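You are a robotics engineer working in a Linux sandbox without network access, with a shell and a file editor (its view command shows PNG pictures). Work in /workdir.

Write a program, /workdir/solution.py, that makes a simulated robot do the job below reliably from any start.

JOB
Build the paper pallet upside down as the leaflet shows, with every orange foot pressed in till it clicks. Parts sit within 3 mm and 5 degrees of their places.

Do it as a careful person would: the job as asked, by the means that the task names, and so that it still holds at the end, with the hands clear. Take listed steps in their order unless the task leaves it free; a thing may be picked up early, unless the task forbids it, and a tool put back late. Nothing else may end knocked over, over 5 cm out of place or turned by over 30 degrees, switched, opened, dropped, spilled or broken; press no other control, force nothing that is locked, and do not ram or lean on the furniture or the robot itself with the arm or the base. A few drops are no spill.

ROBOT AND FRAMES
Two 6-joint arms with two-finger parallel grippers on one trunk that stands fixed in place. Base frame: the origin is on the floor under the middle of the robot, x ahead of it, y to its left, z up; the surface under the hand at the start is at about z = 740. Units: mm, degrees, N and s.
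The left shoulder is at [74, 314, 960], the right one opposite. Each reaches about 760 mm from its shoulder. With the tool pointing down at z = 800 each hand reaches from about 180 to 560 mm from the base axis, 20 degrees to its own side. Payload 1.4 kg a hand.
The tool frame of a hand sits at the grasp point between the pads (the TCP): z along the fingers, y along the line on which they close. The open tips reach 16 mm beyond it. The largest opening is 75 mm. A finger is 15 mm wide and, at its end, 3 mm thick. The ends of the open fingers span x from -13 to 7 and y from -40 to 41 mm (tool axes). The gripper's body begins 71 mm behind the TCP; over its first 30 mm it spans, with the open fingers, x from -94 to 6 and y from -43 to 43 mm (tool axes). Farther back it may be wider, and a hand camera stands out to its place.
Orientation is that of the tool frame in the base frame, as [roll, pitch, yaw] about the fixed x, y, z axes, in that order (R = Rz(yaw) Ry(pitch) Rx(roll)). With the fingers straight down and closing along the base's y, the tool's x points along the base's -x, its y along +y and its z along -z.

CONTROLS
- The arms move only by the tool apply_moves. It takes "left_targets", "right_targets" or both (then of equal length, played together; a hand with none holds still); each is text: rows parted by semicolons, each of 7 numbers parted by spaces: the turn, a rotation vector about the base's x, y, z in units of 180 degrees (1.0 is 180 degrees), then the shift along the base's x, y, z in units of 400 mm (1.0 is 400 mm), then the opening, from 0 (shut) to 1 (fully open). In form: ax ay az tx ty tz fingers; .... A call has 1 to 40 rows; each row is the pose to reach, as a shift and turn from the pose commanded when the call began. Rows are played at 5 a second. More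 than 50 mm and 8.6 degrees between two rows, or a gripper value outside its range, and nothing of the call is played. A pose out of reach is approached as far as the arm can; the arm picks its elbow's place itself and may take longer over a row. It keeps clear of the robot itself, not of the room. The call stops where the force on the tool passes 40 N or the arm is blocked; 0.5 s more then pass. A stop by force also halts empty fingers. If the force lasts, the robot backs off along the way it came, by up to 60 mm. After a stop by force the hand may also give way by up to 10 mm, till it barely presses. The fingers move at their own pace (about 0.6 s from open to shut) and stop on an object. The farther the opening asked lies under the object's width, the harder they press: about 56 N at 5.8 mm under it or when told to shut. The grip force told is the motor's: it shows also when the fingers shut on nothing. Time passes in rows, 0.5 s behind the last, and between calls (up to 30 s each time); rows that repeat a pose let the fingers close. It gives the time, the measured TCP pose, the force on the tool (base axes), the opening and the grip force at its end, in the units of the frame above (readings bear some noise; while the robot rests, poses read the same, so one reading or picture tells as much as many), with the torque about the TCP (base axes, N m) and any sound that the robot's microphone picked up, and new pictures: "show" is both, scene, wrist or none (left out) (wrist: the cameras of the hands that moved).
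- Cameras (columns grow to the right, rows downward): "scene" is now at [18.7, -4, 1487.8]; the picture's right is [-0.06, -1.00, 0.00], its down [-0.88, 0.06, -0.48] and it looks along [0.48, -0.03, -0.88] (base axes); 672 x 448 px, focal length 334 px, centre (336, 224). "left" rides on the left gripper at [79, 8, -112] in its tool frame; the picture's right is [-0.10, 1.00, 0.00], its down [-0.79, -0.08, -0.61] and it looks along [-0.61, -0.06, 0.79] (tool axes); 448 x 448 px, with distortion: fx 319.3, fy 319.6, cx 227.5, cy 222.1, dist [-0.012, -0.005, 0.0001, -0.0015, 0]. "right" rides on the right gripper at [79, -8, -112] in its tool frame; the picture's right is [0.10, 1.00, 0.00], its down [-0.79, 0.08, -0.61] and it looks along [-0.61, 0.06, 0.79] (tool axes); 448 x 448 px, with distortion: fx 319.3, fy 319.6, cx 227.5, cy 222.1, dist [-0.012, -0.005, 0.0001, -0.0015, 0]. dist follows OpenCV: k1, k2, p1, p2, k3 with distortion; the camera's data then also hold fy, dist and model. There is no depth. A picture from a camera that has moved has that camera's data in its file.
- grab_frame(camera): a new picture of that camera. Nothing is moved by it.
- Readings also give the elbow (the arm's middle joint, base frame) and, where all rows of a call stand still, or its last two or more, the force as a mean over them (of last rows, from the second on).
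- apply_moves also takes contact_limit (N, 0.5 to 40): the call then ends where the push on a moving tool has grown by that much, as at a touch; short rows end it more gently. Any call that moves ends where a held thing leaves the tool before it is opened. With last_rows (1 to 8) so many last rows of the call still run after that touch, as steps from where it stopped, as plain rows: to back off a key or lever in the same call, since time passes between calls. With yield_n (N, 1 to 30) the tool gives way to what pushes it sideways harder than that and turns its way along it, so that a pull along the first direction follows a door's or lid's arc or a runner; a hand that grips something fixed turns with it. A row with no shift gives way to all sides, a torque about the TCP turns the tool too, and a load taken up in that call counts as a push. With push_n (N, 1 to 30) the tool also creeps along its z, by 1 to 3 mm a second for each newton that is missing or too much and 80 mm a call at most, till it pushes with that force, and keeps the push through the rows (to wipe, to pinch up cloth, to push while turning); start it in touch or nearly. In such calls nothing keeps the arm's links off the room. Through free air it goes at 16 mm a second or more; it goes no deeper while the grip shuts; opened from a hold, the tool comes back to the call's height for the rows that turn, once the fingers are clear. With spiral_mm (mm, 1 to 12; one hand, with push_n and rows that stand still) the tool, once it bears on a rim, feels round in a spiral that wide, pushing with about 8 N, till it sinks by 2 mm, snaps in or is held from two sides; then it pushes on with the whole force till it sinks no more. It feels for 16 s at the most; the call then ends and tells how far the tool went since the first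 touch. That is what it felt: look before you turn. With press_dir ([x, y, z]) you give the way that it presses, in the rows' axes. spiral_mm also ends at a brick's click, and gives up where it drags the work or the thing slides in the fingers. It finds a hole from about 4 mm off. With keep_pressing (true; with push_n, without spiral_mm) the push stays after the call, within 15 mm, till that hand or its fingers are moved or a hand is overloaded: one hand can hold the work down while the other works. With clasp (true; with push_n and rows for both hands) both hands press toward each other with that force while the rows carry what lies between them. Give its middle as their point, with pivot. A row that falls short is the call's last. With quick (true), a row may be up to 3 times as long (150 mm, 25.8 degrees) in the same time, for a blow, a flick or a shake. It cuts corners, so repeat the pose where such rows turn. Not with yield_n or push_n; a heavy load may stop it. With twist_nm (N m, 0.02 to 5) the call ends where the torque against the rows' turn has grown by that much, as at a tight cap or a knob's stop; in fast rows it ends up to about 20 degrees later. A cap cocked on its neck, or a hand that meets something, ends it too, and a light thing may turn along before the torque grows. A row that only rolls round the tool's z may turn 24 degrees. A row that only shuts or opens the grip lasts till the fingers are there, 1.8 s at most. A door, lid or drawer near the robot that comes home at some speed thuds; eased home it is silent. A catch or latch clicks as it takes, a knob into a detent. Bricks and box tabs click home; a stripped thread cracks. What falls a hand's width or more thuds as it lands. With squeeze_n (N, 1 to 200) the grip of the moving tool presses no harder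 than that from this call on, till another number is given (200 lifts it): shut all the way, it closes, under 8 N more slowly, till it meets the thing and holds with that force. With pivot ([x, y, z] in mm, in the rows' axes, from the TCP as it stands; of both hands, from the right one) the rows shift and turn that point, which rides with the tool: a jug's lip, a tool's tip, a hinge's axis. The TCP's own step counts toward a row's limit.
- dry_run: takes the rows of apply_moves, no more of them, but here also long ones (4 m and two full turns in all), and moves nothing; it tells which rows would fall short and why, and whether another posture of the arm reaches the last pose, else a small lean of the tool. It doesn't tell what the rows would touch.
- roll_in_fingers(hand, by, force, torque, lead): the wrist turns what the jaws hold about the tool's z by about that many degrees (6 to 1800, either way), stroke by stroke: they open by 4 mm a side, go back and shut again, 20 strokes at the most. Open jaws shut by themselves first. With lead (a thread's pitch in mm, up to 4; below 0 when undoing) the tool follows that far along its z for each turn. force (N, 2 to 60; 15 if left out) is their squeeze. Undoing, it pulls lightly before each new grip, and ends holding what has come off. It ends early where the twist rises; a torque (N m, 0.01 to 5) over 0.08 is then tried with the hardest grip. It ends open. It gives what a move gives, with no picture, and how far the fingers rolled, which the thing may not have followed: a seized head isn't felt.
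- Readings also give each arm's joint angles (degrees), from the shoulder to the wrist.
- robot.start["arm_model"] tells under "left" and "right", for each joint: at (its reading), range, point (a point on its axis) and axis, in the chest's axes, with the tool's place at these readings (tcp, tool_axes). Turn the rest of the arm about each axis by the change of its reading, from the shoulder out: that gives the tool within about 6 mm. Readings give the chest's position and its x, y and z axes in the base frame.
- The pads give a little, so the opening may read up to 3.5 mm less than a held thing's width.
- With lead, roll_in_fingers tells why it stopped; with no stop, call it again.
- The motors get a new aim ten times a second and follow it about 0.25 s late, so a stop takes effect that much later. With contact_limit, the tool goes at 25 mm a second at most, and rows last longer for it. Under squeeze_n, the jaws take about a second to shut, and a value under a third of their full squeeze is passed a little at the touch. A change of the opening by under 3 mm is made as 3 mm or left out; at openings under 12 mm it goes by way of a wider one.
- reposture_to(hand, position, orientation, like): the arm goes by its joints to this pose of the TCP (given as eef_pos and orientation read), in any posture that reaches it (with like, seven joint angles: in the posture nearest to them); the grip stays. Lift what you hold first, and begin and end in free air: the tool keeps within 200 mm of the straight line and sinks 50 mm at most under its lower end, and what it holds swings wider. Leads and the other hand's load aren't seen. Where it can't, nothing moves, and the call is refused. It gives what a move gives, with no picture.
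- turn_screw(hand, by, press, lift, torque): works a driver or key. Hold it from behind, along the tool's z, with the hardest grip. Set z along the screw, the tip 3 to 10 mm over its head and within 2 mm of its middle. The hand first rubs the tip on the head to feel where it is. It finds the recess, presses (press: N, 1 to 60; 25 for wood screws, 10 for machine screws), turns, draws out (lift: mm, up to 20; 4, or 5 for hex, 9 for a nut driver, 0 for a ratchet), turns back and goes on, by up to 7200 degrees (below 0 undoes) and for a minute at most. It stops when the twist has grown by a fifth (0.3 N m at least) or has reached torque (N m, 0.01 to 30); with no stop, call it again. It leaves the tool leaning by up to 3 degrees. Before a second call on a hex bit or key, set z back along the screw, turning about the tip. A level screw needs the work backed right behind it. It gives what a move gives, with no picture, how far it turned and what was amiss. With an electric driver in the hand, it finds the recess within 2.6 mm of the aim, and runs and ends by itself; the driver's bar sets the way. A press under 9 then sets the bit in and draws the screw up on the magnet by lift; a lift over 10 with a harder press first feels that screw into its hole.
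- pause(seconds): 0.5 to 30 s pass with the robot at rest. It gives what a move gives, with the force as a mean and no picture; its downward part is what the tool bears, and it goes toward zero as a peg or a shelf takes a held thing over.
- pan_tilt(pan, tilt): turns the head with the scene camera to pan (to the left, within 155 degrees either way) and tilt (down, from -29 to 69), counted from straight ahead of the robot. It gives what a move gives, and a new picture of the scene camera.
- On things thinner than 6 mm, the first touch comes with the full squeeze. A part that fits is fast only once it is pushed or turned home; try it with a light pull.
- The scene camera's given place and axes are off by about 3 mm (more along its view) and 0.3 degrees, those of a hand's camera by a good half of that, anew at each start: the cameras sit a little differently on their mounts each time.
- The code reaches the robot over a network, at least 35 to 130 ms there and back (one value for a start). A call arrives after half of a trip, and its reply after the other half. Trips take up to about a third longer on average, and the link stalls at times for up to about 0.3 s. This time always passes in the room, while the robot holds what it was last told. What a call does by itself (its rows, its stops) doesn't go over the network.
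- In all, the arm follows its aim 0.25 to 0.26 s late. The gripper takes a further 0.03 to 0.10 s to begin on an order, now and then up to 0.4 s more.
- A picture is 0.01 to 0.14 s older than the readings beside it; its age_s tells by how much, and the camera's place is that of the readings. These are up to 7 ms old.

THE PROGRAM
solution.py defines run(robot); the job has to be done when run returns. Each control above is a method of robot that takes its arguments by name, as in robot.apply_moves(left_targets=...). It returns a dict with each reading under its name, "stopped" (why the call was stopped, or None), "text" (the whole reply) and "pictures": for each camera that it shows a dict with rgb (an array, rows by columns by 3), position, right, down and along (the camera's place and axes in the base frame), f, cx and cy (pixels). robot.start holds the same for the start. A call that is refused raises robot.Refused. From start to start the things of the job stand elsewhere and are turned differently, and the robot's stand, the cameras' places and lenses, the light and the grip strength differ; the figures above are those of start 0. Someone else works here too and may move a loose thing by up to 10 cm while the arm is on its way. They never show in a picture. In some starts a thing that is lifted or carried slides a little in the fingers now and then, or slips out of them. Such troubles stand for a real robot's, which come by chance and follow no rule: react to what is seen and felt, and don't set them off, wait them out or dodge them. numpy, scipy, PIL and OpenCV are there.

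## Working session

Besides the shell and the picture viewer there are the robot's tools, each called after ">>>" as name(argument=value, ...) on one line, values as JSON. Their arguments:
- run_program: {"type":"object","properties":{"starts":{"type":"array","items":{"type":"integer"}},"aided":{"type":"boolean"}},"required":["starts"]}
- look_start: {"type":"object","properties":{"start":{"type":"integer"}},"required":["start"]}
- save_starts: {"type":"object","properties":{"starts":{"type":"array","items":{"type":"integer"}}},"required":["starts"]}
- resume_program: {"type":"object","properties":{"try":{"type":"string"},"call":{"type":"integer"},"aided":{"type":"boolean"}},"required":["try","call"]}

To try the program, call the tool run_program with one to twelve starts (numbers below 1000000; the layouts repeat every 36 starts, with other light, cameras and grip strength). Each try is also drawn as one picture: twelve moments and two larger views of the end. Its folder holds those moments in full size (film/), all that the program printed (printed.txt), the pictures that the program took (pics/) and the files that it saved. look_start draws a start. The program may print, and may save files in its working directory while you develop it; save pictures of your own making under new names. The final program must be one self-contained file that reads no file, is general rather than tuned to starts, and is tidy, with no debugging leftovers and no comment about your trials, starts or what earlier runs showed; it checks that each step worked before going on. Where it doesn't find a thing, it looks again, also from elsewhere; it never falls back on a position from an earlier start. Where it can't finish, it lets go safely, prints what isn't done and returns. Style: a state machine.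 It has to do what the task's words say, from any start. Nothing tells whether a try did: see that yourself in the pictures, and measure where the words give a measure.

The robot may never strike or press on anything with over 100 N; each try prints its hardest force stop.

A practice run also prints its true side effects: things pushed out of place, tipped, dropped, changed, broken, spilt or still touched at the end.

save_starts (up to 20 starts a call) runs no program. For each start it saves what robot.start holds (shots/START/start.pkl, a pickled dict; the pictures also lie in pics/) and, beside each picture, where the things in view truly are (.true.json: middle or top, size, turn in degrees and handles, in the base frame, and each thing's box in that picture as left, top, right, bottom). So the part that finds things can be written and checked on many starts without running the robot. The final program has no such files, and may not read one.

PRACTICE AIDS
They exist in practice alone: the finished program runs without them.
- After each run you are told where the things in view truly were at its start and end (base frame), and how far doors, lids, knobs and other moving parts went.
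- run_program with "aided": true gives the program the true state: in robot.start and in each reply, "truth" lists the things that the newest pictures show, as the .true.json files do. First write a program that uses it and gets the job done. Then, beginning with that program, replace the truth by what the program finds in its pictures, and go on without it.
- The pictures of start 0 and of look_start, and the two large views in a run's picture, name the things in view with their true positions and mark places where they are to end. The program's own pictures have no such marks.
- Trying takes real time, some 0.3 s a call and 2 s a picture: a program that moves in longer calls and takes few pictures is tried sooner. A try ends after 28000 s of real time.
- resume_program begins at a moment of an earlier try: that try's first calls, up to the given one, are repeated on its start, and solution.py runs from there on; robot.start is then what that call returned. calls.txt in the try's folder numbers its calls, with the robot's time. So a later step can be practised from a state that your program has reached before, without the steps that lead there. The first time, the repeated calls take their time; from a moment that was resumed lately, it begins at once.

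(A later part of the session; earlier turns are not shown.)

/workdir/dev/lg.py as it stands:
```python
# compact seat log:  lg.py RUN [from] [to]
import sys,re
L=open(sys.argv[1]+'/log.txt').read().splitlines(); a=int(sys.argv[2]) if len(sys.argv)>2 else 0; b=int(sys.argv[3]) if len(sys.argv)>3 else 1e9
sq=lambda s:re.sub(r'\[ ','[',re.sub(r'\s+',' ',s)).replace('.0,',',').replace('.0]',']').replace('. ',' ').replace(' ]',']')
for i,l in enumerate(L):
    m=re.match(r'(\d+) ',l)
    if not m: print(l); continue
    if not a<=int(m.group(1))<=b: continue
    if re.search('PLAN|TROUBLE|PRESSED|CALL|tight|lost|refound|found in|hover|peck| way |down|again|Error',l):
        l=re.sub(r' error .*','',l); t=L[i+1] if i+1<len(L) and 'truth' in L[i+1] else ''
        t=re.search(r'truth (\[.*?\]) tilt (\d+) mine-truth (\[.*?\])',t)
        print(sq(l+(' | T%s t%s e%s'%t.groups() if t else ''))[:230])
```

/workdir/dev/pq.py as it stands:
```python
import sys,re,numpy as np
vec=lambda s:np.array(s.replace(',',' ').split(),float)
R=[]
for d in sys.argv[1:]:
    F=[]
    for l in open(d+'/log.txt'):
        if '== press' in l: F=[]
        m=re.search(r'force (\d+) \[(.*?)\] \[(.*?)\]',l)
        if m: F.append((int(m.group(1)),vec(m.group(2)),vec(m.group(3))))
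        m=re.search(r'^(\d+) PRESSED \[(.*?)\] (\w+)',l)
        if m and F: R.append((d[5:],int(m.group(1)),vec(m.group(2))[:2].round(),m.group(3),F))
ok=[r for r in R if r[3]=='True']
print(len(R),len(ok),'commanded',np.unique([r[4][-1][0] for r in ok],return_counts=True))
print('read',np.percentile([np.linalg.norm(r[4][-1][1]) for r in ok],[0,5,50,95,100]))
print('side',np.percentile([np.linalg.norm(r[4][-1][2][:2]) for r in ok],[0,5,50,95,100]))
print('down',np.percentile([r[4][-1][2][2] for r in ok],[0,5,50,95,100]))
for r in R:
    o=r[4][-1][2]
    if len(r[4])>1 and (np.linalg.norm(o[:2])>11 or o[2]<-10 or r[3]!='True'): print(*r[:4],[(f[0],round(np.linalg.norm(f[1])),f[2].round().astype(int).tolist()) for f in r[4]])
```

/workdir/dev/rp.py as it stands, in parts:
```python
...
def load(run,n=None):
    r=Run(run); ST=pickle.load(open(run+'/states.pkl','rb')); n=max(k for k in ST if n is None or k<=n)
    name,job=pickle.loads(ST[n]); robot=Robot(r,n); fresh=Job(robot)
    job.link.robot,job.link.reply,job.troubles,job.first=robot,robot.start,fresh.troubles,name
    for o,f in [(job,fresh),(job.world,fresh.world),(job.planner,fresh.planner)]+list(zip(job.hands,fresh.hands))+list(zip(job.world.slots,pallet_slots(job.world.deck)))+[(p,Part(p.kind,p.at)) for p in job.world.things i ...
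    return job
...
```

>>> run_program(starts=[231,232,233,234,235,236,237,238,239,240,241,242], aided=true)

```text
start 231: the program ran to its end; ended at 1116 s after 594 calls; force stops 0; side effects: none; picture: runs/066_start231/film.png
truly, at the start (base frame, mm): pallet deck middle [452.0, -13.0, 750.0], turned 5.0 degrees; pallet core middle [248.0, 449.0, 770.0], turned -92.0 degrees; pallet core middle [506.0, 221.0, 770.0], turned 63.0 degrees; pallet core middle [246.0, 380.0, 770.0], turned -54.0 degrees; pallet core middle [475.0, 293.0, 770.0], turned 11.0 degrees; pallet core middle [467.0, 401.0, 770.0], turned -135.0 degrees; pallet core middle [284.0, 269.0, 770.0], turned -101.0 degrees; pallet runner middle [406.0, -295.0, 748.0], turned -86.0 degrees; pallet runner middle [425.0, -381.0, 748.0], turned -90.0 degrees; pallet runner middle [415.0, -533.0, 748.0], turned -121.0 degrees; pallet foot middle [361.0, 385.0, 761.0], turned 112.0 degrees; pallet foot middle [503.0, 466.0, 761.0], turned -74.0 degrees; pallet foot middle [361.0, 245.0, 761.0], turned 126.0 degrees; pallet foot middle [640.0, 249.0, 761.0], turned -3.0 degrees; pallet foot middle [586.0, 341.0, 781.0], turned -78.0 degrees; pallet foot middle [672.0, 397.0, 761.0], turned -178.0 degrees
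truly, at the end (base frame, mm): pallet deck middle [415.0, 11.0, 750.0], turned 4.0 degrees; pallet core middle [407.0, 121.0, 780.0], turned -108.0 degrees; pallet core middle [567.0, 132.0, 780.0], turned 91.0 degrees; pallet core middle [584.0, -87.0, 780.0], turned -168.0 degrees; pallet core middle [423.0, -99.0, 780.0], turned 165.0 degrees; pallet runner middle [256.0, -1.0, 812.0], turned 4.0 degrees; pallet runner middle [575.0, 22.0, 812.0], turned 5.0 degrees; pallet runner middle [416.0, 11.0, 812.0], turned 4.0 degrees; pallet foot middle [264.0, -110.0, 791.0], turned 101.0 degrees; pallet foot middle [248.0, 109.0, 791.0], turned 144.0 degrees; pallet foot middle [567.0, 133.0, 791.0], turned 93.0 degrees; pallet foot middle [424.0, -98.0, 791.0], turned 169.0 degrees; pallet foot middle [407.0, 121.0, 791.0], turned -109.0 degrees; pallet foot middle [583.0, -86.0, 791.0], turned 43.0 degrees
Trouble: a core is not where it was
The pallet is built, and all six feet clicked.
calls 594 robot s 1115.5 real s 797 cpu 51

start 232: the program ran to its end; ended at 1129 s after 599 calls; force stops 0; side effects: none; picture: runs/066_start232/film.png
truly, at the start (base frame, mm): pallet deck middle [491.0, 19.0, 750.0], turned -84.0 degrees; pallet core middle [355.0, 293.0, 770.0], turned 102.0 degrees; pallet core middle [543.0, 387.0, 770.0], turned 87.0 degrees; pallet core middle [366.0, 409.0, 770.0], turned -22.0 degrees; pallet core middle [284.0, 452.0, 770.0], turned 79.0 degrees; pallet core middle [270.0, 232.0, 770.0], turned -63.0 degrees; pallet core middle [280.0, 374.0, 770.0], turned -87.0 degrees; pallet runner middle [425.0, -242.0, 748.0], turned -90.0 degrees; pallet runner middle [425.0, -323.0, 748.0], turned -87.0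 degrees; pallet runner middle [539.0, -425.0, 748.0], turned -95.0 degrees; pallet foot middle [450.0, 309.0, 761.0], turned 113.0 degrees; pallet foot middle [437.0, 420.0, 781.0], turned -84.0 degrees; pallet foot middle [730.0, 336.0, 761.0], turned -92.0 degrees; pallet foot middle [449.0, 532.0, 761.0], turned 69.0 degrees; pallet foot middle [624.0, 330.0, 761.0], turned -140.0 degrees
truly, at the end (base frame, mm): pallet deck middle [491.0, 19.0, 750.0], turned -84.0 degrees; pallet core middle [601.0, 30.0, 780.0], turned -43.0 degrees; pallet core middle [616.0, -129.0, 780.0], turned -146.0 degrees; pallet runner middle [507.0, -140.0, 812.0], turned -84.0 degrees; pallet runner middle [491.0, 20.0, 812.0], turned -84.0 degrees; pallet runner middle [474.0, 179.0, 812.0], turned -84.0 degrees; pallet foot middle [398.0, -151.0, 791.0], turned -177.0 degrees; pallet foot middle [584.0, 190.0, 791.0], turned 122.0 degrees; pallet foot middle [365.0, 167.0, 791.0], turned -124.0 degrees; pallet foot middle [617.0, -129.0, 791.0], turned 84.0 degrees; pallet foot middle [381.0, 8.0, 791.0], turned 125.0 degrees; pallet foot middle [600.0, 30.0, 791.0], turned 176.0 degrees
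Trouble: the right arm stopped: stopped in row 8 (right hand): the arm was blocked; the commanded pose is now the measured one
Trouble: a runner is gone from before the fingers
Trouble: the left arm stopped: stopped in row 6 (left hand): the held thing left the tool; the commanded pose is now the measured one
Trouble: the left arm stopped: stopped in row 5 (left hand): the held thing left the tool; the commanded pose is now the measured one
The pallet is built, and all six feet clicked.
calls 599 robot s 1128.5 real s 829 cpu 51

start 233: the program ran to its end; ended at 1058 s after 562 calls; force stops 0; side effects: none; picture: runs/066_start233/film.png
truly, at the start (base frame, mm): pallet deck middle [447.0, 52.0, 750.0], turned -5.0 degrees; pallet core middle [470.0, 335.0, 770.0], turned -90.0 degrees; pallet core middle [223.0, 294.0, 770.0], turned -98.0 degrees; pallet core middle [298.0, 533.0, 770.0], turned -16.0 degrees; pallet core middle [391.0, 292.0, 770.0], turned -111.0 degrees; pallet core middle [521.0, 409.0, 770.0], turned 9.0 degrees; pallet core middle [307.0, 307.0, 770.0], turned -62.0 degrees; pallet runner middle [466.0, -168.0, 748.0], turned -92.0 degrees; pallet runner middle [472.0, -332.0, 748.0], turned -81.0 degrees; pallet foot middle [337.0, 415.0, 761.0], turned 94.0 degrees; pallet foot middle [634.0, 323.0, 761.0], turned 158.0 degrees; pallet foot middle [425.0, 551.0, 761.0], turned -75.0 degrees; pallet foot middle [648.0, 454.0, 761.0], turned -123.0 degrees; pallet foot middle [579.0, 322.0, 761.0], turned -8.0 degrees; pallet foot middle [499.0, 482.0, 761.0], turned 164.0 degrees
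truly, at the end (base frame, mm): pallet deck middle [414.0, 47.0, 750.0], turned -1.0 degrees; pallet core middle [411.0, -63.0, 780.0], turned -163.0 degrees; pallet core middle [572.0, -67.0, 780.0], turned -141.0 degrees; pallet core middle [417.0, 157.0, 780.0], turned -130.0 degrees; pallet core middle [576.0, 153.0, 780.0], turned -29.0 degrees; pallet runner middle [574.0, 43.0, 812.0], turned 179.0 degrees; pallet runner middle [414.0, 47.0, 812.0], turned -1.0 degrees; pallet runner middle [254.0, 51.0, 812.0], turned 178.0 degrees; pallet foot middle [251.0, -60.0, 791.0], turned -6.0 degrees; pallet foot middle [576.0, 153.0, 791.0], turned 177.0 degrees; pallet foot middle [256.0, 160.0, 791.0], turned 63.0 degrees; pallet foot middle [571.0, -67.0, 791.0], turned 167.0 degrees; pallet foot middle [416.0, 157.0, 791.0], turned -135.0 degrees; pallet foot middle [411.0, -63.0, 791.0], turned 101.0 degrees
Trouble: a core is gone from before the fingers
Trouble: the left arm stopped: stopped in row 7 (left hand): the held thing left the tool; the commanded pose is now the measured one
Trouble: the left arm stopped: stopped in row 6 (left hand): the held thing left the tool; the commanded pose is now the measured one
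The pallet is built, and all six feet clicked.
calls 562 robot s 1058.1 real s 752 cpu 47

start 234: the program ran to its end; ended at 1099 s after 564 calls; force stops 0; side effects: none; picture: runs/066_start234/film.png
truly, at the start (base frame, mm): pallet deck middle [526.0, -91.0, 750.0], turned -87.0 degrees; pallet core middle [345.0, 199.0, 770.0], turned -169.0 degrees; pallet core middle [555.0, 341.0, 770.0], turned -84.0 degrees; pallet core middle [488.0, 447.0, 770.0], turned 178.0 degrees; pallet core middle [661.0, 286.0, 770.0], turned -73.0 degrees; pallet core middle [428.0, 193.0, 770.0], turned 85.0 degrees; pallet core middle [648.0, 183.0, 770.0], turned -93.0 degrees; pallet runner middle [540.0, -351.0, 748.0], turned -92.0 degrees; pallet runner middle [525.0, -431.0, 748.0], turned -90.0 degrees; pallet runner middle [531.0, -558.0, 748.0], turned 71.0 degrees; pallet foot middle [575.0, 452.0, 761.0], turned 175.0 degrees; pallet foot middle [353.0, 430.0, 761.0], turned -26.0 degrees; pallet foot middle [389.0, 346.0, 761.0], turned 99.0 degrees; pallet foot middle [725.0, 451.0, 761.0], turned 128.0 degrees; pallet foot middle [772.0, 206.0, 761.0], turned 96.0 degrees; pallet foot middle [504.0, 211.0, 761.0], turned 146.0 degrees
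truly, at the end (base frame, mm): pallet deck middle [489.0, -88.0, 750.0], turned -88.0 degrees; pallet core middle [384.0, -251.0, 780.0], turned -171.0 degrees; pallet core middle [593.0, 75.0, 780.0], turned 126.0 degrees; pallet core middle [599.0, -84.0, 780.0], turned -106.0 degrees; pallet runner middle [484.0, 71.0, 812.0], turned -88.0 degrees; pallet runner middle [489.0, -87.0, 812.0], turned -88.0 degrees; pallet runner middle [494.0, -248.0, 812.0], turned 92.0 degrees; pallet foot middle [593.0, 76.0, 791.0], turned 98.0 degrees; pallet foot middle [379.0, -92.0, 791.0], turned 164.0 degrees; pallet foot middle [384.0, -252.0, 791.0], turned 78.0 degrees; pallet foot middle [604.0, -244.0, 791.0], turned 9.0 degrees; pallet foot middle [599.0, -84.0, 791.0], turned 65.0 degrees; pallet foot middle [373.0, 68.0, 791.0], turned 30.0 degrees
The pallet is built, and all six feet clicked.
calls 564 robot s 1098.5 real s 774 cpu 42

start 235: the program ran to its end; ended at 932 s after 498 calls; force stops 0; side effects: none; picture: runs/066_start235/film.png
truly, at the start (base frame, mm): pallet deck middle [473.0, -93.0, 750.0], turned -88.0 degrees; pallet core middle [555.0, 369.0, 770.0], turned 76.0 degrees; pallet core middle [355.0, 301.0, 770.0], turned 178.0 degrees; pallet core middle [275.0, 352.0, 770.0], turned 118.0 degrees; pallet core middle [345.0, 426.0, 770.0], turned 82.0 degrees; pallet core middle [671.0, 66.0, 770.0], turned -179.0 degrees; pallet core middle [332.0, 185.0, 770.0], turned 101.0 degrees; pallet runner middle [441.0, -347.0, 748.0], turned -90.0 degrees; pallet runner middle [542.0, -434.0, 748.0], turned -88.0 degrees; pallet runner middle [550.0, -527.0, 748.0], turned -93.0 degrees; pallet foot middle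 [427.0, 200.0, 761.0], turned -21.0 degrees; pallet foot middle [626.0, 286.0, 761.0], turned 61.0 degrees; pallet foot middle [579.0, 172.0, 781.0], turned -107.0 degrees; pallet foot middle [762.0, 357.0, 761.0], turned 155.0 degrees; pallet foot middle [446.0, 327.0, 761.0], turned -54.0 degrees
truly, at the end (base frame, mm): pallet deck middle [473.0, -93.0, 750.0], turned -88.0 degrees; pallet core middle [578.0, 71.0, 780.0], turned 45.0 degrees; pallet core middle [583.0, -89.0, 780.0], turned 79.0 degrees; pallet core middle [587.0, -250.0, 780.0], turned 178.0 degrees; pallet core middle [368.0, -256.0, 780.0], turned -1.0 degrees; pallet runner middle [468.0, 68.0, 812.0], turned -88.0 degrees; pallet runner middle [473.0, -93.0, 812.0], turned -88.0 degrees; pallet runner middle [478.0, -253.0, 812.0], turned -89.0 degrees; pallet foot middle [588.0, -249.0, 791.0], turned 14.0 degrees; pallet foot middle [363.0, -96.0, 791.0], turned -170.0 degrees; pallet foot middle [578.0, 71.0, 791.0], turned 142.0 degrees; pallet foot middle [358.0, 64.0, 791.0], turned -132.0 degrees; pallet foot middle [583.0, -89.0, 791.0], turned -161.0 degrees; pallet foot middle [368.0, -256.0, 791.0], turned 106.0 degrees
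The pallet is built, and all six feet clicked.
calls 498 robot s 931.8 real s 656 cpu 37

start 236: the program ran to its end; ended at 1028 s after 539 calls; force stops 0; side effects: none; picture: runs/066_start236/film.png
truly, at the start (base frame, mm): pallet deck middle [333.0, -87.0, 750.0], turned -88.0 degrees; pallet core middle [210.0, 242.0, 770.0], turned 25.0 degrees; pallet core middle [224.0, 317.0, 770.0], turned -86.0 degrees; pallet core middle [547.0, 329.0, 770.0], turned -131.0 degrees; pallet core middle [370.0, 466.0, 770.0], turned -48.0 degrees; pallet core middle [298.0, 299.0, 770.0], turned 28.0 degrees; pallet core middle [278.0, 472.0, 770.0], turned -110.0 degrees; pallet runner middle [348.0, -345.0, 748.0], turned -92.0 degrees; pallet runner middle [358.0, -433.0, 748.0], turned -94.0 degrees; pallet runner middle [359.0, -569.0, 748.0], turned -92.0 degrees; pallet foot middle [295.0, 221.0, 761.0], turned 150.0 degrees; pallet foot middle [424.0, 299.0, 761.0], turned -6.0 degrees; pallet foot middle [443.0, 394.0, 761.0], turned 118.0 degrees; pallet foot middle [494.0, 228.0, 761.0], turned -103.0 degrees; pallet foot middle [567.0, 133.0, 761.0], turned 88.0 degrees; pallet foot middle [666.0, 378.0, 761.0], turned 1.0 degrees
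truly, at the end (base frame, mm): pallet deck middle [334.0, -87.0, 750.0], turned -88.0 degrees; pallet core middle [229.0, -252.0, 780.0], turned 5.0 degrees; pallet core middle [449.0, -244.0, 780.0], turned -160.0 degrees; pallet core middle [444.0, -84.0, 780.0], turned 180.0 degrees; pallet runner middle [333.0, -88.0, 812.0], turned -88.0 degrees; pallet runner middle [327.0, 73.0, 812.0], turned -88.0 degrees; pallet runner middle [339.0, -248.0, 812.0], turned -88.0 degrees; pallet foot middle [224.0, -91.0, 791.0], turned -33.0 degrees; pallet foot middle [218.0, 69.0, 791.0], turned -90.0 degrees; pallet foot middle [438.0, 77.0, 791.0], turned 114.0 degrees; pallet foot middle [229.0, -251.0, 791.0], turned 100.0 degrees; pallet foot middle [449.0, -243.0, 791.0], turned -160.0 degrees; pallet foot middle [443.0, -83.0, 791.0], turned -68.0 degrees
Trouble: the left arm stopped: stopped in row 11 (left hand): the held thing left the tool; the commanded pose is now the measured one
The pallet is built, and all six feet clicked.
calls 539 robot s 1028.2 real s 765 cpu 43

start 237: the program ran to its end; ended at 977 s after 531 calls; force stops 0; side effects: none; picture: runs/066_start237/film.png
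truly, at the start (base frame, mm): pallet deck middle [366.0, -92.0, 750.0], turned -88.0 degrees; pallet core middle [212.0, 180.0, 770.0], turned 68.0 degrees; pallet core middle [371.0, 273.0, 770.0], turned 60.0 degrees; pallet core middle [460.0, 230.0, 770.0], turned -14.0 degrees; pallet core middle [326.0, 197.0, 770.0], turned -34.0 degrees; pallet core middle [555.0, 445.0, 770.0], turned -101.0 degrees; pallet core middle [632.0, 370.0, 770.0], turned 31.0 degrees; pallet runner middle [376.0, -352.0, 748.0], turned -90.0 degrees; pallet runner middle [375.0, -431.0, 748.0], turned -90.0 degrees; pallet foot middle [364.0, 438.0, 761.0], turned -129.0 degrees; pallet foot middle [595.0, 276.0, 761.0], turned 71.0 degrees; pallet foot middle [595.0, 174.0, 761.0], turned 30.0 degrees; pallet foot middle [593.0, 85.0, 761.0], turned 25.0 degrees; pallet foot middle [474.0, 341.0, 761.0], turned 100.0 degrees; pallet foot middle [226.0, 483.0, 761.0], turned 101.0 degrees
truly, at the end (base frame, mm): pallet deck middle [366.0, -89.0, 750.0], turned -88.0 degrees; pallet core middle [471.0, 75.0, 780.0], turned 4.0 degrees; pallet core middle [477.0, -85.0, 780.0], turned -159.0 degrees; pallet core middle [483.0, -244.0, 780.0], turned -92.0 degrees; pallet runner middle [367.0, -89.0, 812.0], turned -88.0 degrees; pallet runner middle [373.0, -248.0, 812.0], turned -88.0 degrees; pallet runner middle [361.0, 71.0, 812.0], turned 92.0 degrees; pallet foot middle [476.0, -84.0, 791.0], turned 169.0 degrees; pallet foot middle [256.0, -93.0, 791.0], turned 35.0 degrees; pallet foot middle [250.0, 67.0, 791.0], turned 111.0 degrees; pallet foot middle [482.0, -244.0, 791.0], turned 178.0 degrees; pallet foot middle [470.0, 75.0, 791.0], turned 160.0 degrees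; pallet foot middle [262.0, -253.0, 791.0], turned 20.0 degrees
Trouble: a core is gone from before the fingers
Trouble: a core does not go in
The pallet is built, and all six feet clicked.
calls 531 robot s 976.5 real s 731 cpu 39

start 238: the program ran to its end; ended at 1018 s after 533 calls; force stops 0; side effects: none; picture: runs/066_start238/film.png
truly, at the start (base frame, mm): pallet deck middle [390.0, -23.0, 750.0], turned -91.0 degrees; pallet core middle [333.0, 395.0, 770.0], turned -74.0 degrees; pallet core middle [379.0, 233.0, 770.0], turned -82.0 degrees; pallet core middle [292.0, 322.0, 770.0], turned 178.0 degrees; pallet core middle [413.0, 504.0, 770.0], turned -103.0 degrees; pallet core middle [358.0, 303.0, 770.0], turned 2.0 degrees; pallet core middle [580.0, 474.0, 770.0], turned 115.0 degrees; pallet runner middle [392.0, -295.0, 748.0], turned -89.0 degrees; pallet runner middle [425.0, -381.0, 748.0], turned -90.0 degrees; pallet foot middle [627.0, 237.0, 761.0], turned -1.0 degrees; pallet foot middle [581.0, 332.0, 761.0], turned 29.0 degrees; pallet foot middle [526.0, 252.0, 761.0], turned 104.0 degrees; pallet foot middle [458.0, 267.0, 761.0], turned 97.0 degrees; pallet foot middle [432.0, 441.0, 761.0], turned 98.0 degrees; pallet foot middle [290.0, 517.0, 761.0], turned 125.0 degrees
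truly, at the end (base frame, mm): pallet deck middle [390.0, -22.0, 750.0], turned -91.0 degrees; pallet core middle [500.0, -24.0, 780.0], turned -153.0 degrees; pallet runner middle [387.0, -182.0, 812.0], turned -91.0 degrees; pallet runner middle [390.0, -22.0, 812.0], turned -91.0 degrees; pallet runner middle [393.0, 138.0, 812.0], turned 89.0 degrees; pallet foot middle [503.0, 136.0, 791.0], turned -173.0 degrees; pallet foot middle [283.0, 139.0, 791.0], turned 106.0 degrees; pallet foot middle [500.0, -24.0, 791.0], turned 111.0 degrees; pallet foot middle [497.0, -184.0, 791.0], turned -15.0 degrees; pallet foot middle [277.0, -181.0, 791.0], turned 79.0 degrees; pallet foot middle [280.0, -21.0, 791.0], turned 154.0 degrees
Trouble: a foot lies otherwise than planned
The pallet is built, and all six feet clicked.
calls 533 robot s 1017.8 real s 737 cpu 48

start 239: the program ran to its end; ended at 988 s after 518 calls; force stops 0; side effects: none; picture: runs/066_start239/film.png
truly, at the start (base frame, mm): pallet deck middle [453.0, 0.0, 750.0], turned 177.0 degrees; pallet core middle [275.0, 249.0, 770.0], turned 121.0 degrees; pallet core middle [286.0, 342.0, 770.0], turned -9.0 degrees; pallet core middle [398.0, 503.0, 770.0], turned 5.0 degrees; pallet core middle [421.0, 375.0, 770.0], turned 174.0 degrees; pallet core middle [368.0, 306.0, 770.0], turned -89.0 degrees; pallet core middle [624.0, 208.0, 770.0], turned 74.0 degrees; pallet runner middle [548.0, -305.0, 748.0], turned -90.0 degrees; pallet runner middle [424.0, -388.0, 748.0], turned -89.0 degrees; pallet runner middle [410.0, -504.0, 748.0], turned -101.0 degrees; pallet foot middle [277.0, 470.0, 761.0], turned -148.0 degrees; pallet foot middle [467.0, 246.0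, 761.0], turned 113.0 degrees; pallet foot middle [672.0, 425.0, 761.0], turned 112.0 degrees; pallet foot middle [548.0, 464.0, 761.0], turned -37.0 degrees; pallet foot middle [523.0, 351.0, 761.0], turned 82.0 degrees; pallet foot middle [636.0, 314.0, 761.0], turned -53.0 degrees
truly, at the end (base frame, mm): pallet deck middle [418.0, -12.0, 750.0], turned 175.0 degrees; pallet core middle [567.0, -135.0, 780.0], turned -36.0 degrees; pallet core middle [409.0, -121.0, 780.0], turned -65.0 degrees; pallet core middle [428.0, 98.0, 780.0], turned -154.0 degrees; pallet core middle [588.0, 84.0, 780.0], turned 62.0 degrees; pallet runner middle [578.0, -26.0, 812.0], turned -5.0 degrees; pallet runner middle [259.0, 2.0, 812.0], turned -5.0 degrees; pallet runner middle [418.0, -11.0, 812.0], turned -5.0 degrees; pallet foot middle [249.0, -107.0, 791.0], turned 35.0 degrees; pallet foot middle [408.0, -121.0, 791.0], turned 22.0 degrees; pallet foot middle [568.0, -135.0, 791.0], turned 83.0 degrees; pallet foot middle [268.0, 112.0, 791.0], turned 60.0 degrees; pallet foot middle [428.0, 98.0, 791.0], turned 59.0 degrees; pallet foot middle [587.0, 84.0, 791.0], turned -176.0 degrees
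The pallet is built, and all six feet clicked.
calls 518 robot s 988.0 real s 704 cpu 47

start 240: the program ran to its end; ended at 1074 s after 553 calls; force stops 0; side effects: none; picture: runs/066_start240/film.png
truly, at the start (base frame, mm): pallet deck middle [442.0, -54.0, 750.0], turned -177.0 degrees; pallet core middle [416.0, 270.0, 770.0], turned -127.0 degrees; pallet core middle [290.0, 366.0, 770.0], turned 45.0 degrees; pallet core middle [348.0, 450.0, 770.0], turned -66.0 degrees; pallet core middle [326.0, 255.0, 770.0], turned -17.0 degrees; pallet core middle [483.0, 179.0, 770.0], turned -23.0 degrees; pallet core middle [321.0, 155.0, 770.0], turned -166.0 degrees; pallet runner middle [461.0, -294.0, 748.0], turned 87.0 degrees; pallet runner middle [395.0, -384.0, 748.0], turned -90.0 degrees; pallet foot middle [277.0, 255.0, 761.0], turned 18.0 degrees; pallet foot middle [533.0, 345.0, 761.0], turned -81.0 degrees; pallet foot middle [546.0, 499.0, 761.0], turned 141.0 degrees; pallet foot middle [572.0, 243.0, 761.0], turned 146.0 degrees; pallet foot middle [684.0, 361.0, 761.0], turned -13.0 degrees; pallet foot middle [436.0, 506.0, 761.0], turned 174.0 degrees
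truly, at the end (base frame, mm): pallet deck middle [408.0, -30.0, 750.0], turned -177.0 degrees; pallet core middle [403.0, 81.0, 780.0], turned -114.0 degrees; pallet core middle [573.0, -132.0, 780.0], turned -32.0 degrees; pallet core middle [562.0, 88.0, 780.0], turned -7.0 degrees; pallet core middle [413.0, -139.0, 780.0], turned 146.0 degrees; pallet runner middle [408.0, -29.0, 812.0], turned -178.0 degrees; pallet runner middle [249.0, -38.0, 812.0], turned 3.0 degrees; pallet runner middle [568.0, -22.0, 812.0], turned 3.0 degrees; pallet foot middle [254.0, -147.0, 791.0], turned -138.0 degrees; pallet foot middle [243.0, 73.0, 791.0], turned 16.0 degrees; pallet foot middle [413.0, -140.0, 791.0], turned 97.0 degrees; pallet foot middle [563.0, 88.0, 791.0], turned 149.0 degrees; pallet foot middle [573.0, -132.0, 791.0], turned 37.0 degrees; pallet foot middle [403.0, 80.0, 791.0], turned 93.0 degrees
Trouble: a foot is gone from before the fingers
The pallet is built, and all six feet clicked.
calls 553 robot s 1074.0 real s 746 cpu 46

start 241: the program ran to its end; ended at 1097 s after 566 calls; force stops 0; side effects: none; picture: runs/066_start241/film.png
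truly, at the start (base frame, mm): pallet deck middle [375.0, 20.0, 750.0], turned -90.0 degrees; pallet core middle [220.0, 494.0, 770.0], turned -67.0 degrees; pallet core middle [219.0, 360.0, 770.0], turned 176.0 degrees; pallet core middle [300.0, 562.0, 770.0], turned -89.0 degrees; pallet core middle [348.0, 281.0, 770.0], turned 29.0 degrees; pallet core middle [452.0, 296.0, 770.0], turned -8.0 degrees; pallet core middle [246.0, 277.0, 770.0], turned -85.0 degrees; pallet runner middle [354.0, -230.0, 748.0], turned -88.0 degrees; pallet runner middle [428.0, -317.0, 748.0], turned -87.0 degrees; pallet foot middle [426.0, 579.0, 761.0], turned -173.0 degrees; pallet foot middle [329.0, 384.0, 761.0], turned 161.0 degrees; pallet foot middle [340.0, 455.0, 761.0], turned -55.0 degrees; pallet foot middle [606.0, 386.0, 761.0], turned 92.0 degrees; pallet foot middle [480.0, 382.0, 761.0], turned -108.0 degrees; pallet foot middle [539.0, 275.0, 761.0], turned 177.0 degrees
truly, at the end (base frame, mm): pallet deck middle [375.0, 20.0, 750.0], turned -90.0 degrees; pallet core middle [485.0, -139.0, 780.0], turned -10.0 degrees; pallet core middle [485.0, 20.0, 780.0], turned -23.0 degrees; pallet runner middle [376.0, -139.0, 812.0], turned -90.0 degrees; pallet runner middle [375.0, 20.0, 812.0], turned -90.0 degrees; pallet runner middle [376.0, 180.0, 812.0], turned -90.0 degrees; pallet foot middle [265.0, -140.0, 791.0], turned -176.0 degrees; pallet foot middle [485.0, 20.0, 791.0], turned 175.0 degrees; pallet foot middle [485.0, 180.0, 791.0], turned 116.0 degrees; pallet foot middle [265.0, 180.0, 791.0], turned 133.0 degrees; pallet foot middle [265.0, 20.0, 791.0], turned 55.0 degrees; pallet foot middle [485.0, -140.0, 791.0], turned 123.0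 degrees
Trouble: a foot is not where it was let go
The pallet is built, and all six feet clicked.
calls 566 robot s 1096.9 real s 771 cpu 50

start 242: the program ran to its end; ended at 1027 s after 520 calls; force stops 0; side effects: none; picture: runs/066_start242/film.png
truly, at the start (base frame, mm): pallet deck middle [435.0, -126.0, 750.0], turned -90.0 degrees; pallet core middle [240.0, 251.0, 770.0], turned 170.0 degrees; pallet core middle [353.0, 235.0, 770.0], turned -66.0 degrees; pallet core middle [604.0, 287.0, 770.0], turned 160.0 degrees; pallet core middle [236.0, 8.0, 770.0], turned 49.0 degrees; pallet core middle [449.0, 422.0, 770.0], turned 7.0 degrees; pallet core middle [555.0, 121.0, 770.0], turned -156.0 degrees; pallet runner middle [396.0, -387.0, 748.0], turned -89.0 degrees; pallet runner middle [500.0, -649.0, 748.0], turned -91.0 degrees; pallet runner middle [477.0, -515.0, 748.0], turned -108.0 degrees; pallet foot middle [413.0, 136.0, 761.0], turned 82.0 degrees; pallet foot middle [314.0, 125.0, 761.0], turned -172.0 degrees; pallet foot middle [440.0, 269.0, 761.0], turned -136.0 degrees; pallet foot middle [342.0, 349.0, 761.0], turned 14.0 degrees; pallet foot middle [629.0, 195.0, 761.0], turned -142.0 degrees; pallet foot middle [682.0, 395.0, 761.0], turned 68.0 degrees
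truly, at the end (base frame, mm): pallet deck middle [435.0, -126.0, 750.0], turned -90.0 degrees; pallet core middle [544.0, -287.0, 780.0], turned 71.0 degrees; pallet core middle [546.0, -126.0, 780.0], turned 149.0 degrees; pallet core middle [325.0, -285.0, 780.0], turned 75.0 degrees; pallet core middle [546.0, 33.0, 780.0], turned -140.0 degrees; pallet runner middle [436.0, -125.0, 812.0], turned -91.0 degrees; pallet runner middle [434.0, -286.0, 812.0], turned -90.0 degrees; pallet runner middle [436.0, 34.0, 812.0], turned -90.0 degrees; pallet foot middle [545.0, -287.0, 791.0], turned 110.0 degrees; pallet foot middle [326.0, 34.0, 791.0], turned 88.0 degrees; pallet foot middle [546.0, 33.0, 791.0], turned 137.0 degrees; pallet foot middle [325.0, -126.0, 791.0], turned 176.0 degrees; pallet foot middle [545.0, -127.0, 791.0], turned 154.0 degrees; pallet foot middle [325.0, -286.0, 791.0], turned 62.0 degrees
Trouble: a core is gone from before the fingers
Trouble: the right arm stopped: out of reach
Trouble: the right arm stopped: stopped in row 5 (right hand): the held thing left the tool; the commanded pose is now the measured one
Trouble: the left arm stopped: stopped in row 7 (left hand): the held thing left the tool; the commanded pose is now the measured one
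The pallet is built, and all six feet clicked.
calls 520 robot s 1027.1 real s 699 cpu 41
```

```bash
cd /workdir; for r in 232 241 242 237; do echo "--- $r"; grep -n "TROUBLE" runs/066_start$r/log.txt | cut -c1-150; done; n=$(grep "was blocked" runs/066_start232/log.txt | head -1 | awk '{print $1}'); awk -v n=$n '$1>=n-14 && $1<=n+8' runs/066_start232/log.txt | cut -c1-220; python dev/pq.py runs/066_* | cut -c1-250; grep -h sunk runs/066_*/log.txt | awk '{print $3, $4}' | sort -k1,1n -k2,2nr | awk '{c[$1]++; if (c[$1]<=4) print}' | tr '\n' ';'; grep -h "foot match" runs/066_*/log.txt | awk '{print $4}' | sort -n | head -3
```

```text
--- 232
231:131 TROUBLE the right arm stopped: stopped in row 8 (right hand): the arm was blocked; the commanded pose is now the measured one
342:192 TROUBLE a runner is gone from before the fingers
570:332 TROUBLE the left arm stopped: stopped in row 6 (left hand): the held thing left the tool; the commanded pose is now the measured one
710:428 TROUBLE the left arm stopped: stopped in row 5 (left hand): the held thing left the tool; the commanded pose is now the measured one
--- 241
798:430 TROUBLE a foot is not where it was let go
--- 242
65:41 TROUBLE a core is gone from before the fingers
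191:114 TROUBLE the right arm stopped: out of reach
342:197 TROUBLE the right arm stopped: stopped in row 5 (right hand): the held thing left the tool; the commanded pose is now the measured one
513:297 TROUBLE the left arm stopped: stopped in row 7 (left hand): the held thing left the tool; the commanded pose is now the measured one
--- 237
65:41 TROUBLE a core is gone from before the fingers
322:178 TROUBLE a core does not go in
118       fit 0.62 [27.] [ 0.4  0.2 -0.2  0.  -0.1  0. ]
118       fit 0.6 [28.] [ 0.5  0.2 -0.2  0.  -0.1  0.1]
118    look d30/35 [ 0.5 -0.2 -0.7 -0.   0.  -0. ]
118    peck 1 [ 4.2 -1.6 -0.8 -0.8 -0.7 -0. ] [-0.8 -0.8] [-7.7  3.8  0.9]
118       truth [600.0, 32.0, 781.0] tilt 2 mine-truth [ 4.6 -3.  -1.8] my tilt 1.1 deck [491.0, 19.0] -84.0
120 == check
121    look d55/56 c47/49 [-0.3  0.8 -0.9  0.1  0.1  0. ]
121       fit 0.97 [49.1] [ 0.3 -0.2 -0.3  0.   0.   0. ]
121       truth [601.0, 31.0, 780.0] tilt 0 mine-truth [ 0.9 -1.  -0.3] my tilt 0.0 deck [491.0, 19.0] -84.0
121 == survey
123 deck 1.1337345194062323 1.0
123    world [491.0, 19.0, 750.0] -84.0 [-0.  -1.7] missing [0, 0, 0] bad []
123 == plan
123 PLAN core right [279.7 371.3 770. ] -> [ 617.2 -130.2  780. ] slot a16 l-56 s0 k0 2.2
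123 == sight
126    look f61/69 f74/75 c55/61 [-2.1 -0.5 -1.1 -0.5  0.3  0.2]
126 == take
126    found [-0.8 -1.2  0.   0.   0.  -0. ] gap 8.0
128    look f67/70 f61/61 c49/50 [ 2.2 -1.  -1.8 -0.1 -0.1 -0.2]
129    approach [-1.9  0.8 -1.3]
130    gripped 41.8
131    CALL apply_moves {} {'stopped': 'stopped in row 8 (right hand): the arm was blocked; the commanded pose is now the measured one'}
131 TROUBLE the right arm stopped: stopped in row 8 (right hand): the arm was blocked; the commanded pose is now the measured one
131 == recover
132 == set_aside
134       fit 0.9 [34.1] [ 0.9  2.4  1.7  0.3 -0.7  0. ]
134    look d16/20 r52/56 r79/80 r68/68 [ 2.1  5.  -1.6  1.  -0.2  0.1]
134    room 22.3 0.0
136       fit 0.94 [37.6] [-0.2  0.3 -0.5  0.2 -0.5  0. ]
136    look d17/20 r54/79 r68/72 [ 0.6  0.8 -0.1  0.2 -0.1 -0. ]
136    down [ 0.9  0.5  0.5  0.2 -1.2  0.5] 0.0
138 == survey
72 72 commanded (array([12, 16, 20, 24]), array([25, 38,  7,  2]))
read [15.82687588 16.63268353 20.38699844 23.35210779 26.34141226]
side [ 1.31529464  4.92340003  7.36545289 10.71149457 11.51086443]
down [-10.9    -7.105  -1.85    1.7     2.5  ]
066_start232 566 [382.   5.] True [(12, 17, [-5, 7, -2]), (16, 19, [-5, 7, -3]), (20, 23, [-6, 8, -4]), (24, 26, [-7, 9, -7])]
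066_start234 550 [601. -92.] True [(12, 14, [-9, -4, -6]), (16, 16, [-9, -5, -8]), (20, 22, [-10, -5, -11])]
10 13.7;10 13.7;10 13.5;10 13.5;20 4.5;20 3.6;20 3.6;20 3.4;0.7407407407407408
0.7757847533632288
0.8450704225352114
```

```bash
cd /workdir; python - <<'E'
import pickle,numpy as np
for run,ns,side in (('066_start232',range(124,134),'right'),('066_start242',range(110,117),'right')):
    N,C=pickle.load(open('runs/%s/notes.pkl'%run,'rb'))
    for n in ns:
        name,a,r=C[n-1]
        if name=='apply_moves':
            t=a.get(side+'_targets','')
            print(n,len(t.split(';')),r.get('time'),r[side+'_eef_pos'],r[side+'_orientation'],r[side+'_joint angles'],r[side+'_force'],r[side+'_elbow'],r['stopped'],[k for k in r if 'reach' in k or 'clear' in k or 'near' in k])
    print()
E
awk '$1>=100 && $1<=122' runs/066_start242/log.txt | grep -v "fit\|look" | cut -c1-200; python dev/lg.py runs/066_start241 410 445 | cut -c1-200;
```

```text
124 40 257.0 [236.2, 345.6, 876.6] [170.2, 60.7, -116.0] [74.2, 56.2, 0.0, 65.2, -2.5, 89.1, 5.0] [-2.0, -7.1, 0.5] [125.1, -70.0, 1106.9] None []
125 3 258.3 [236.6, 346.8, 878.5] [170.0, 61.1, -116.1] [74.2, 56.2, 0.0, 65.0, -2.8, 89.1, 5.0] [-2.4, -7.3, 0.4] [125.1, -70.0, 1106.9] None []
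127 6 260.2 [256.6, 370.1, 836.4] [170.9, 61.9, -116.8] [73.3, 67.8, 0.0, 52.6, -2.7, 89.8, 4.7] [-2.8, -9.1, 0.8] [136.0, -47.0, 1060.2] None []
129 6 262.1 [256.6, 388.1, 818.2] [170.3, 61.9, -116.8] [73.6, 76.5, 0.0, 39.5, 1.7, 89.6, 4.9] [-2.7, -11.4, 0.4] [138.1, -34.9, 1022.0] None []
130 6 265.1 [256.2, 388.5, 818.6] [170.1, 61.9, -116.9] [73.7, 76.5, 0.0, 39.3, 1.8, 89.5, 4.9] [-2.3, -7.5, 2.5] [138.1, -33.9, 1020.9] None []
131 8 267.7 [259.1, 386.7, 889.9] [170.3, 61.9, -116.9] [73.4, 71.4, 0.0, 33.4, 12.9, 89.4, 4.8] [0.9, 2.1, -1.6] [136.8, -41.0, 1044.0] stopped in row 8 (right hand): the arm was blocked; the commanded pose is now the measured one []
132 5 269.4 [258.9, 380.3, 931.5] [170.3, 62.3, -117.0] [73.3, 67.6, 0.0, 31.7, 18.1, 89.4, 4.8] [1.1, 2.1, -2.0] [136.1, -46.9, 1061.2] None []
133 39 277.8 [352.6, -527.5, 835.8] [-177.8, 58.4, -167.4] [-54.6, 16.9, 0.0, 136.2, -8.0, 39.7, -49.2] [-0.1, -0.2, 0.7] [116.0, -378.9, 1213.0] None []

110 6 237.4 [231.6, 254.6, 829.7] [178.0, 36.1, -100.9] [71.4, 53.7, 0.0, 65.2, 25.5, 83.5, -6.3] [-2.6, -6.7, 0.2] [133.8, -79.1, 1115.9] None []
112 6 239.5 [224.9, 268.9, 807.9] [177.8, 36.8, -100.3] [72.4, 58.0, 0.0, 62.6, 23.1, 83.4, -5.9] [-2.1, -7.1, 0.7] [134.1, -67.1, 1100.1] None []
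113 3 240.8 [233.2, 262.7, 828.5] [178.5, 37.1, -99.9] [71.5, 55.0, 0.0, 63.5, 24.8, 83.4, -6.8] [2.1, 5.4, -0.4] [135.0, -75.9, 1111.0] None []
114 6 242.4 [225.5, 267.8, 812.0] [178.0, 37.0, -100.1] [72.4, 57.3, 0.0, 63.1, 23.1, 83.5, -6.1] [-1.6, -6.2, 1.5] [132.9, -69.1, 1103.0] None ['right hand out of reach, approached as far as the arm can']
115 5 244.2 [225.8, 270.3, 844.4] [177.9, 37.4, -100.3] [72.4, 55.3, 0.0, 59.5, 28.3, 83.5, -5.8] [-0.5, -1.7, -2.0] [131.8, -74.0, 1110.2] None []
116 39 252.7 [93.7, -531.2, 1020.8] [-179.6, -0.5, 134.8] [-75.8, 0.4, 0.0, 95.0, 84.9, 90.6, -30.6] [0.7, -2.2, 0.5] [64.9, -320.8, 1223.9] None []

100    hover 1 miss [-0.8  1.6  0.5  0.4 -0.3  0. ] error [ 0.7  3.6  1.   0.3 -0.1  0.5] [-0.1  0.   2.6]
100       truth [540.0, 38.0, 799.0] tilt 13 mine-truth [ 1.4 -0.6 -0.6] my tilt 12.0 deck [435.0, -126.0] -90.0
102    peck 1 [ 3.5 -0.6 -1.  -1.  -0.7 -0. ] [-1. -1.] [-6.2  3.2  0. ]
102       truth [546.0, 34.0, 781.0] tilt 1 mine-truth [ 2.8 -0.8 -2. ] my tilt 1.2 deck [435.0, -126.0] -90.0
104 == check
105       truth [547.0, 34.0, 780.0] tilt 0 mine-truth [-0.3 -0.8 -0.2] my tilt 0.0 deck [435.0, -126.0] -90.0
105 == survey
107 deck 1.3572226994715493 1.0
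107    world [435.0, -126.0, 750.0] -90.0 [-0.1  4.1] missing [0, 0, 0] bad []
107 == plan
107 PLAN core right [240.1 254.8 770. ] -> [ 544.5 -282.2  780. ] slot a16 l-32 s0 k0 0.7
107 == sight
109 == take
109    found [0.9 1.3 0.  0.  0.  0. ] gap 8.0
112    approach [-2.6  1.2 -1.8]
114    CALL apply_moves {} {'right hand out of reach, approached as far as the arm can': "row 5 (row 5: the arm would meet the robot's body; short by 4.0 mm and 0.0 degrees)"}
114 TROUBLE the right arm stopped: out of reach
114 == recover
115 == survey
117 deck 1.3770418358326424 1.0
117    world [435.0, -126.0, 750.0] -90.0 [-0.1  4.1] missing [0, 0, 0] bad []
117 == plan
117 PLAN core left [607.  292.5 770. ] -> [ 544.9 -122.2  780. ] slot a16 l-48 s0 k0 1.1
117 == sight
119 == take
119    found [-0.4 -0.4  0.   0.   0.  -0. ] gap 8.0
122    approach [ 0.4 -2.5  0.4]
419 way [0 0 0.] [0 0 0.]
421 hover 0 miss [2.4 1.9 -0.3 0.2 0.3 0] | T[270, -189, 898] t95 e[-2.4 50.3 -33.3]
423 hover 1 miss [-0.2 0.2 0.4 0.1 0.3 0] | T[267, -192, 899] t95 e[-1.9 51.4 -33.6]
425 peck 1 [-0.7 0.2 19.3 0.3 0.3 0] [19.3] [0.9 -0.1 1.4] | T[267, -191, 882] t95 e[-2.6 50.7 -33.7]
430 TROUBLE a foot is not where it was let go
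432 PLAN foot right [337.5 -243.9 761] -> [373.6 -58.4 801] a35 l-66 s0 k0 3.2
440 == set_down
444 down [0.9 1 -0.1 1.2 -0 -0.1] -0.5
```

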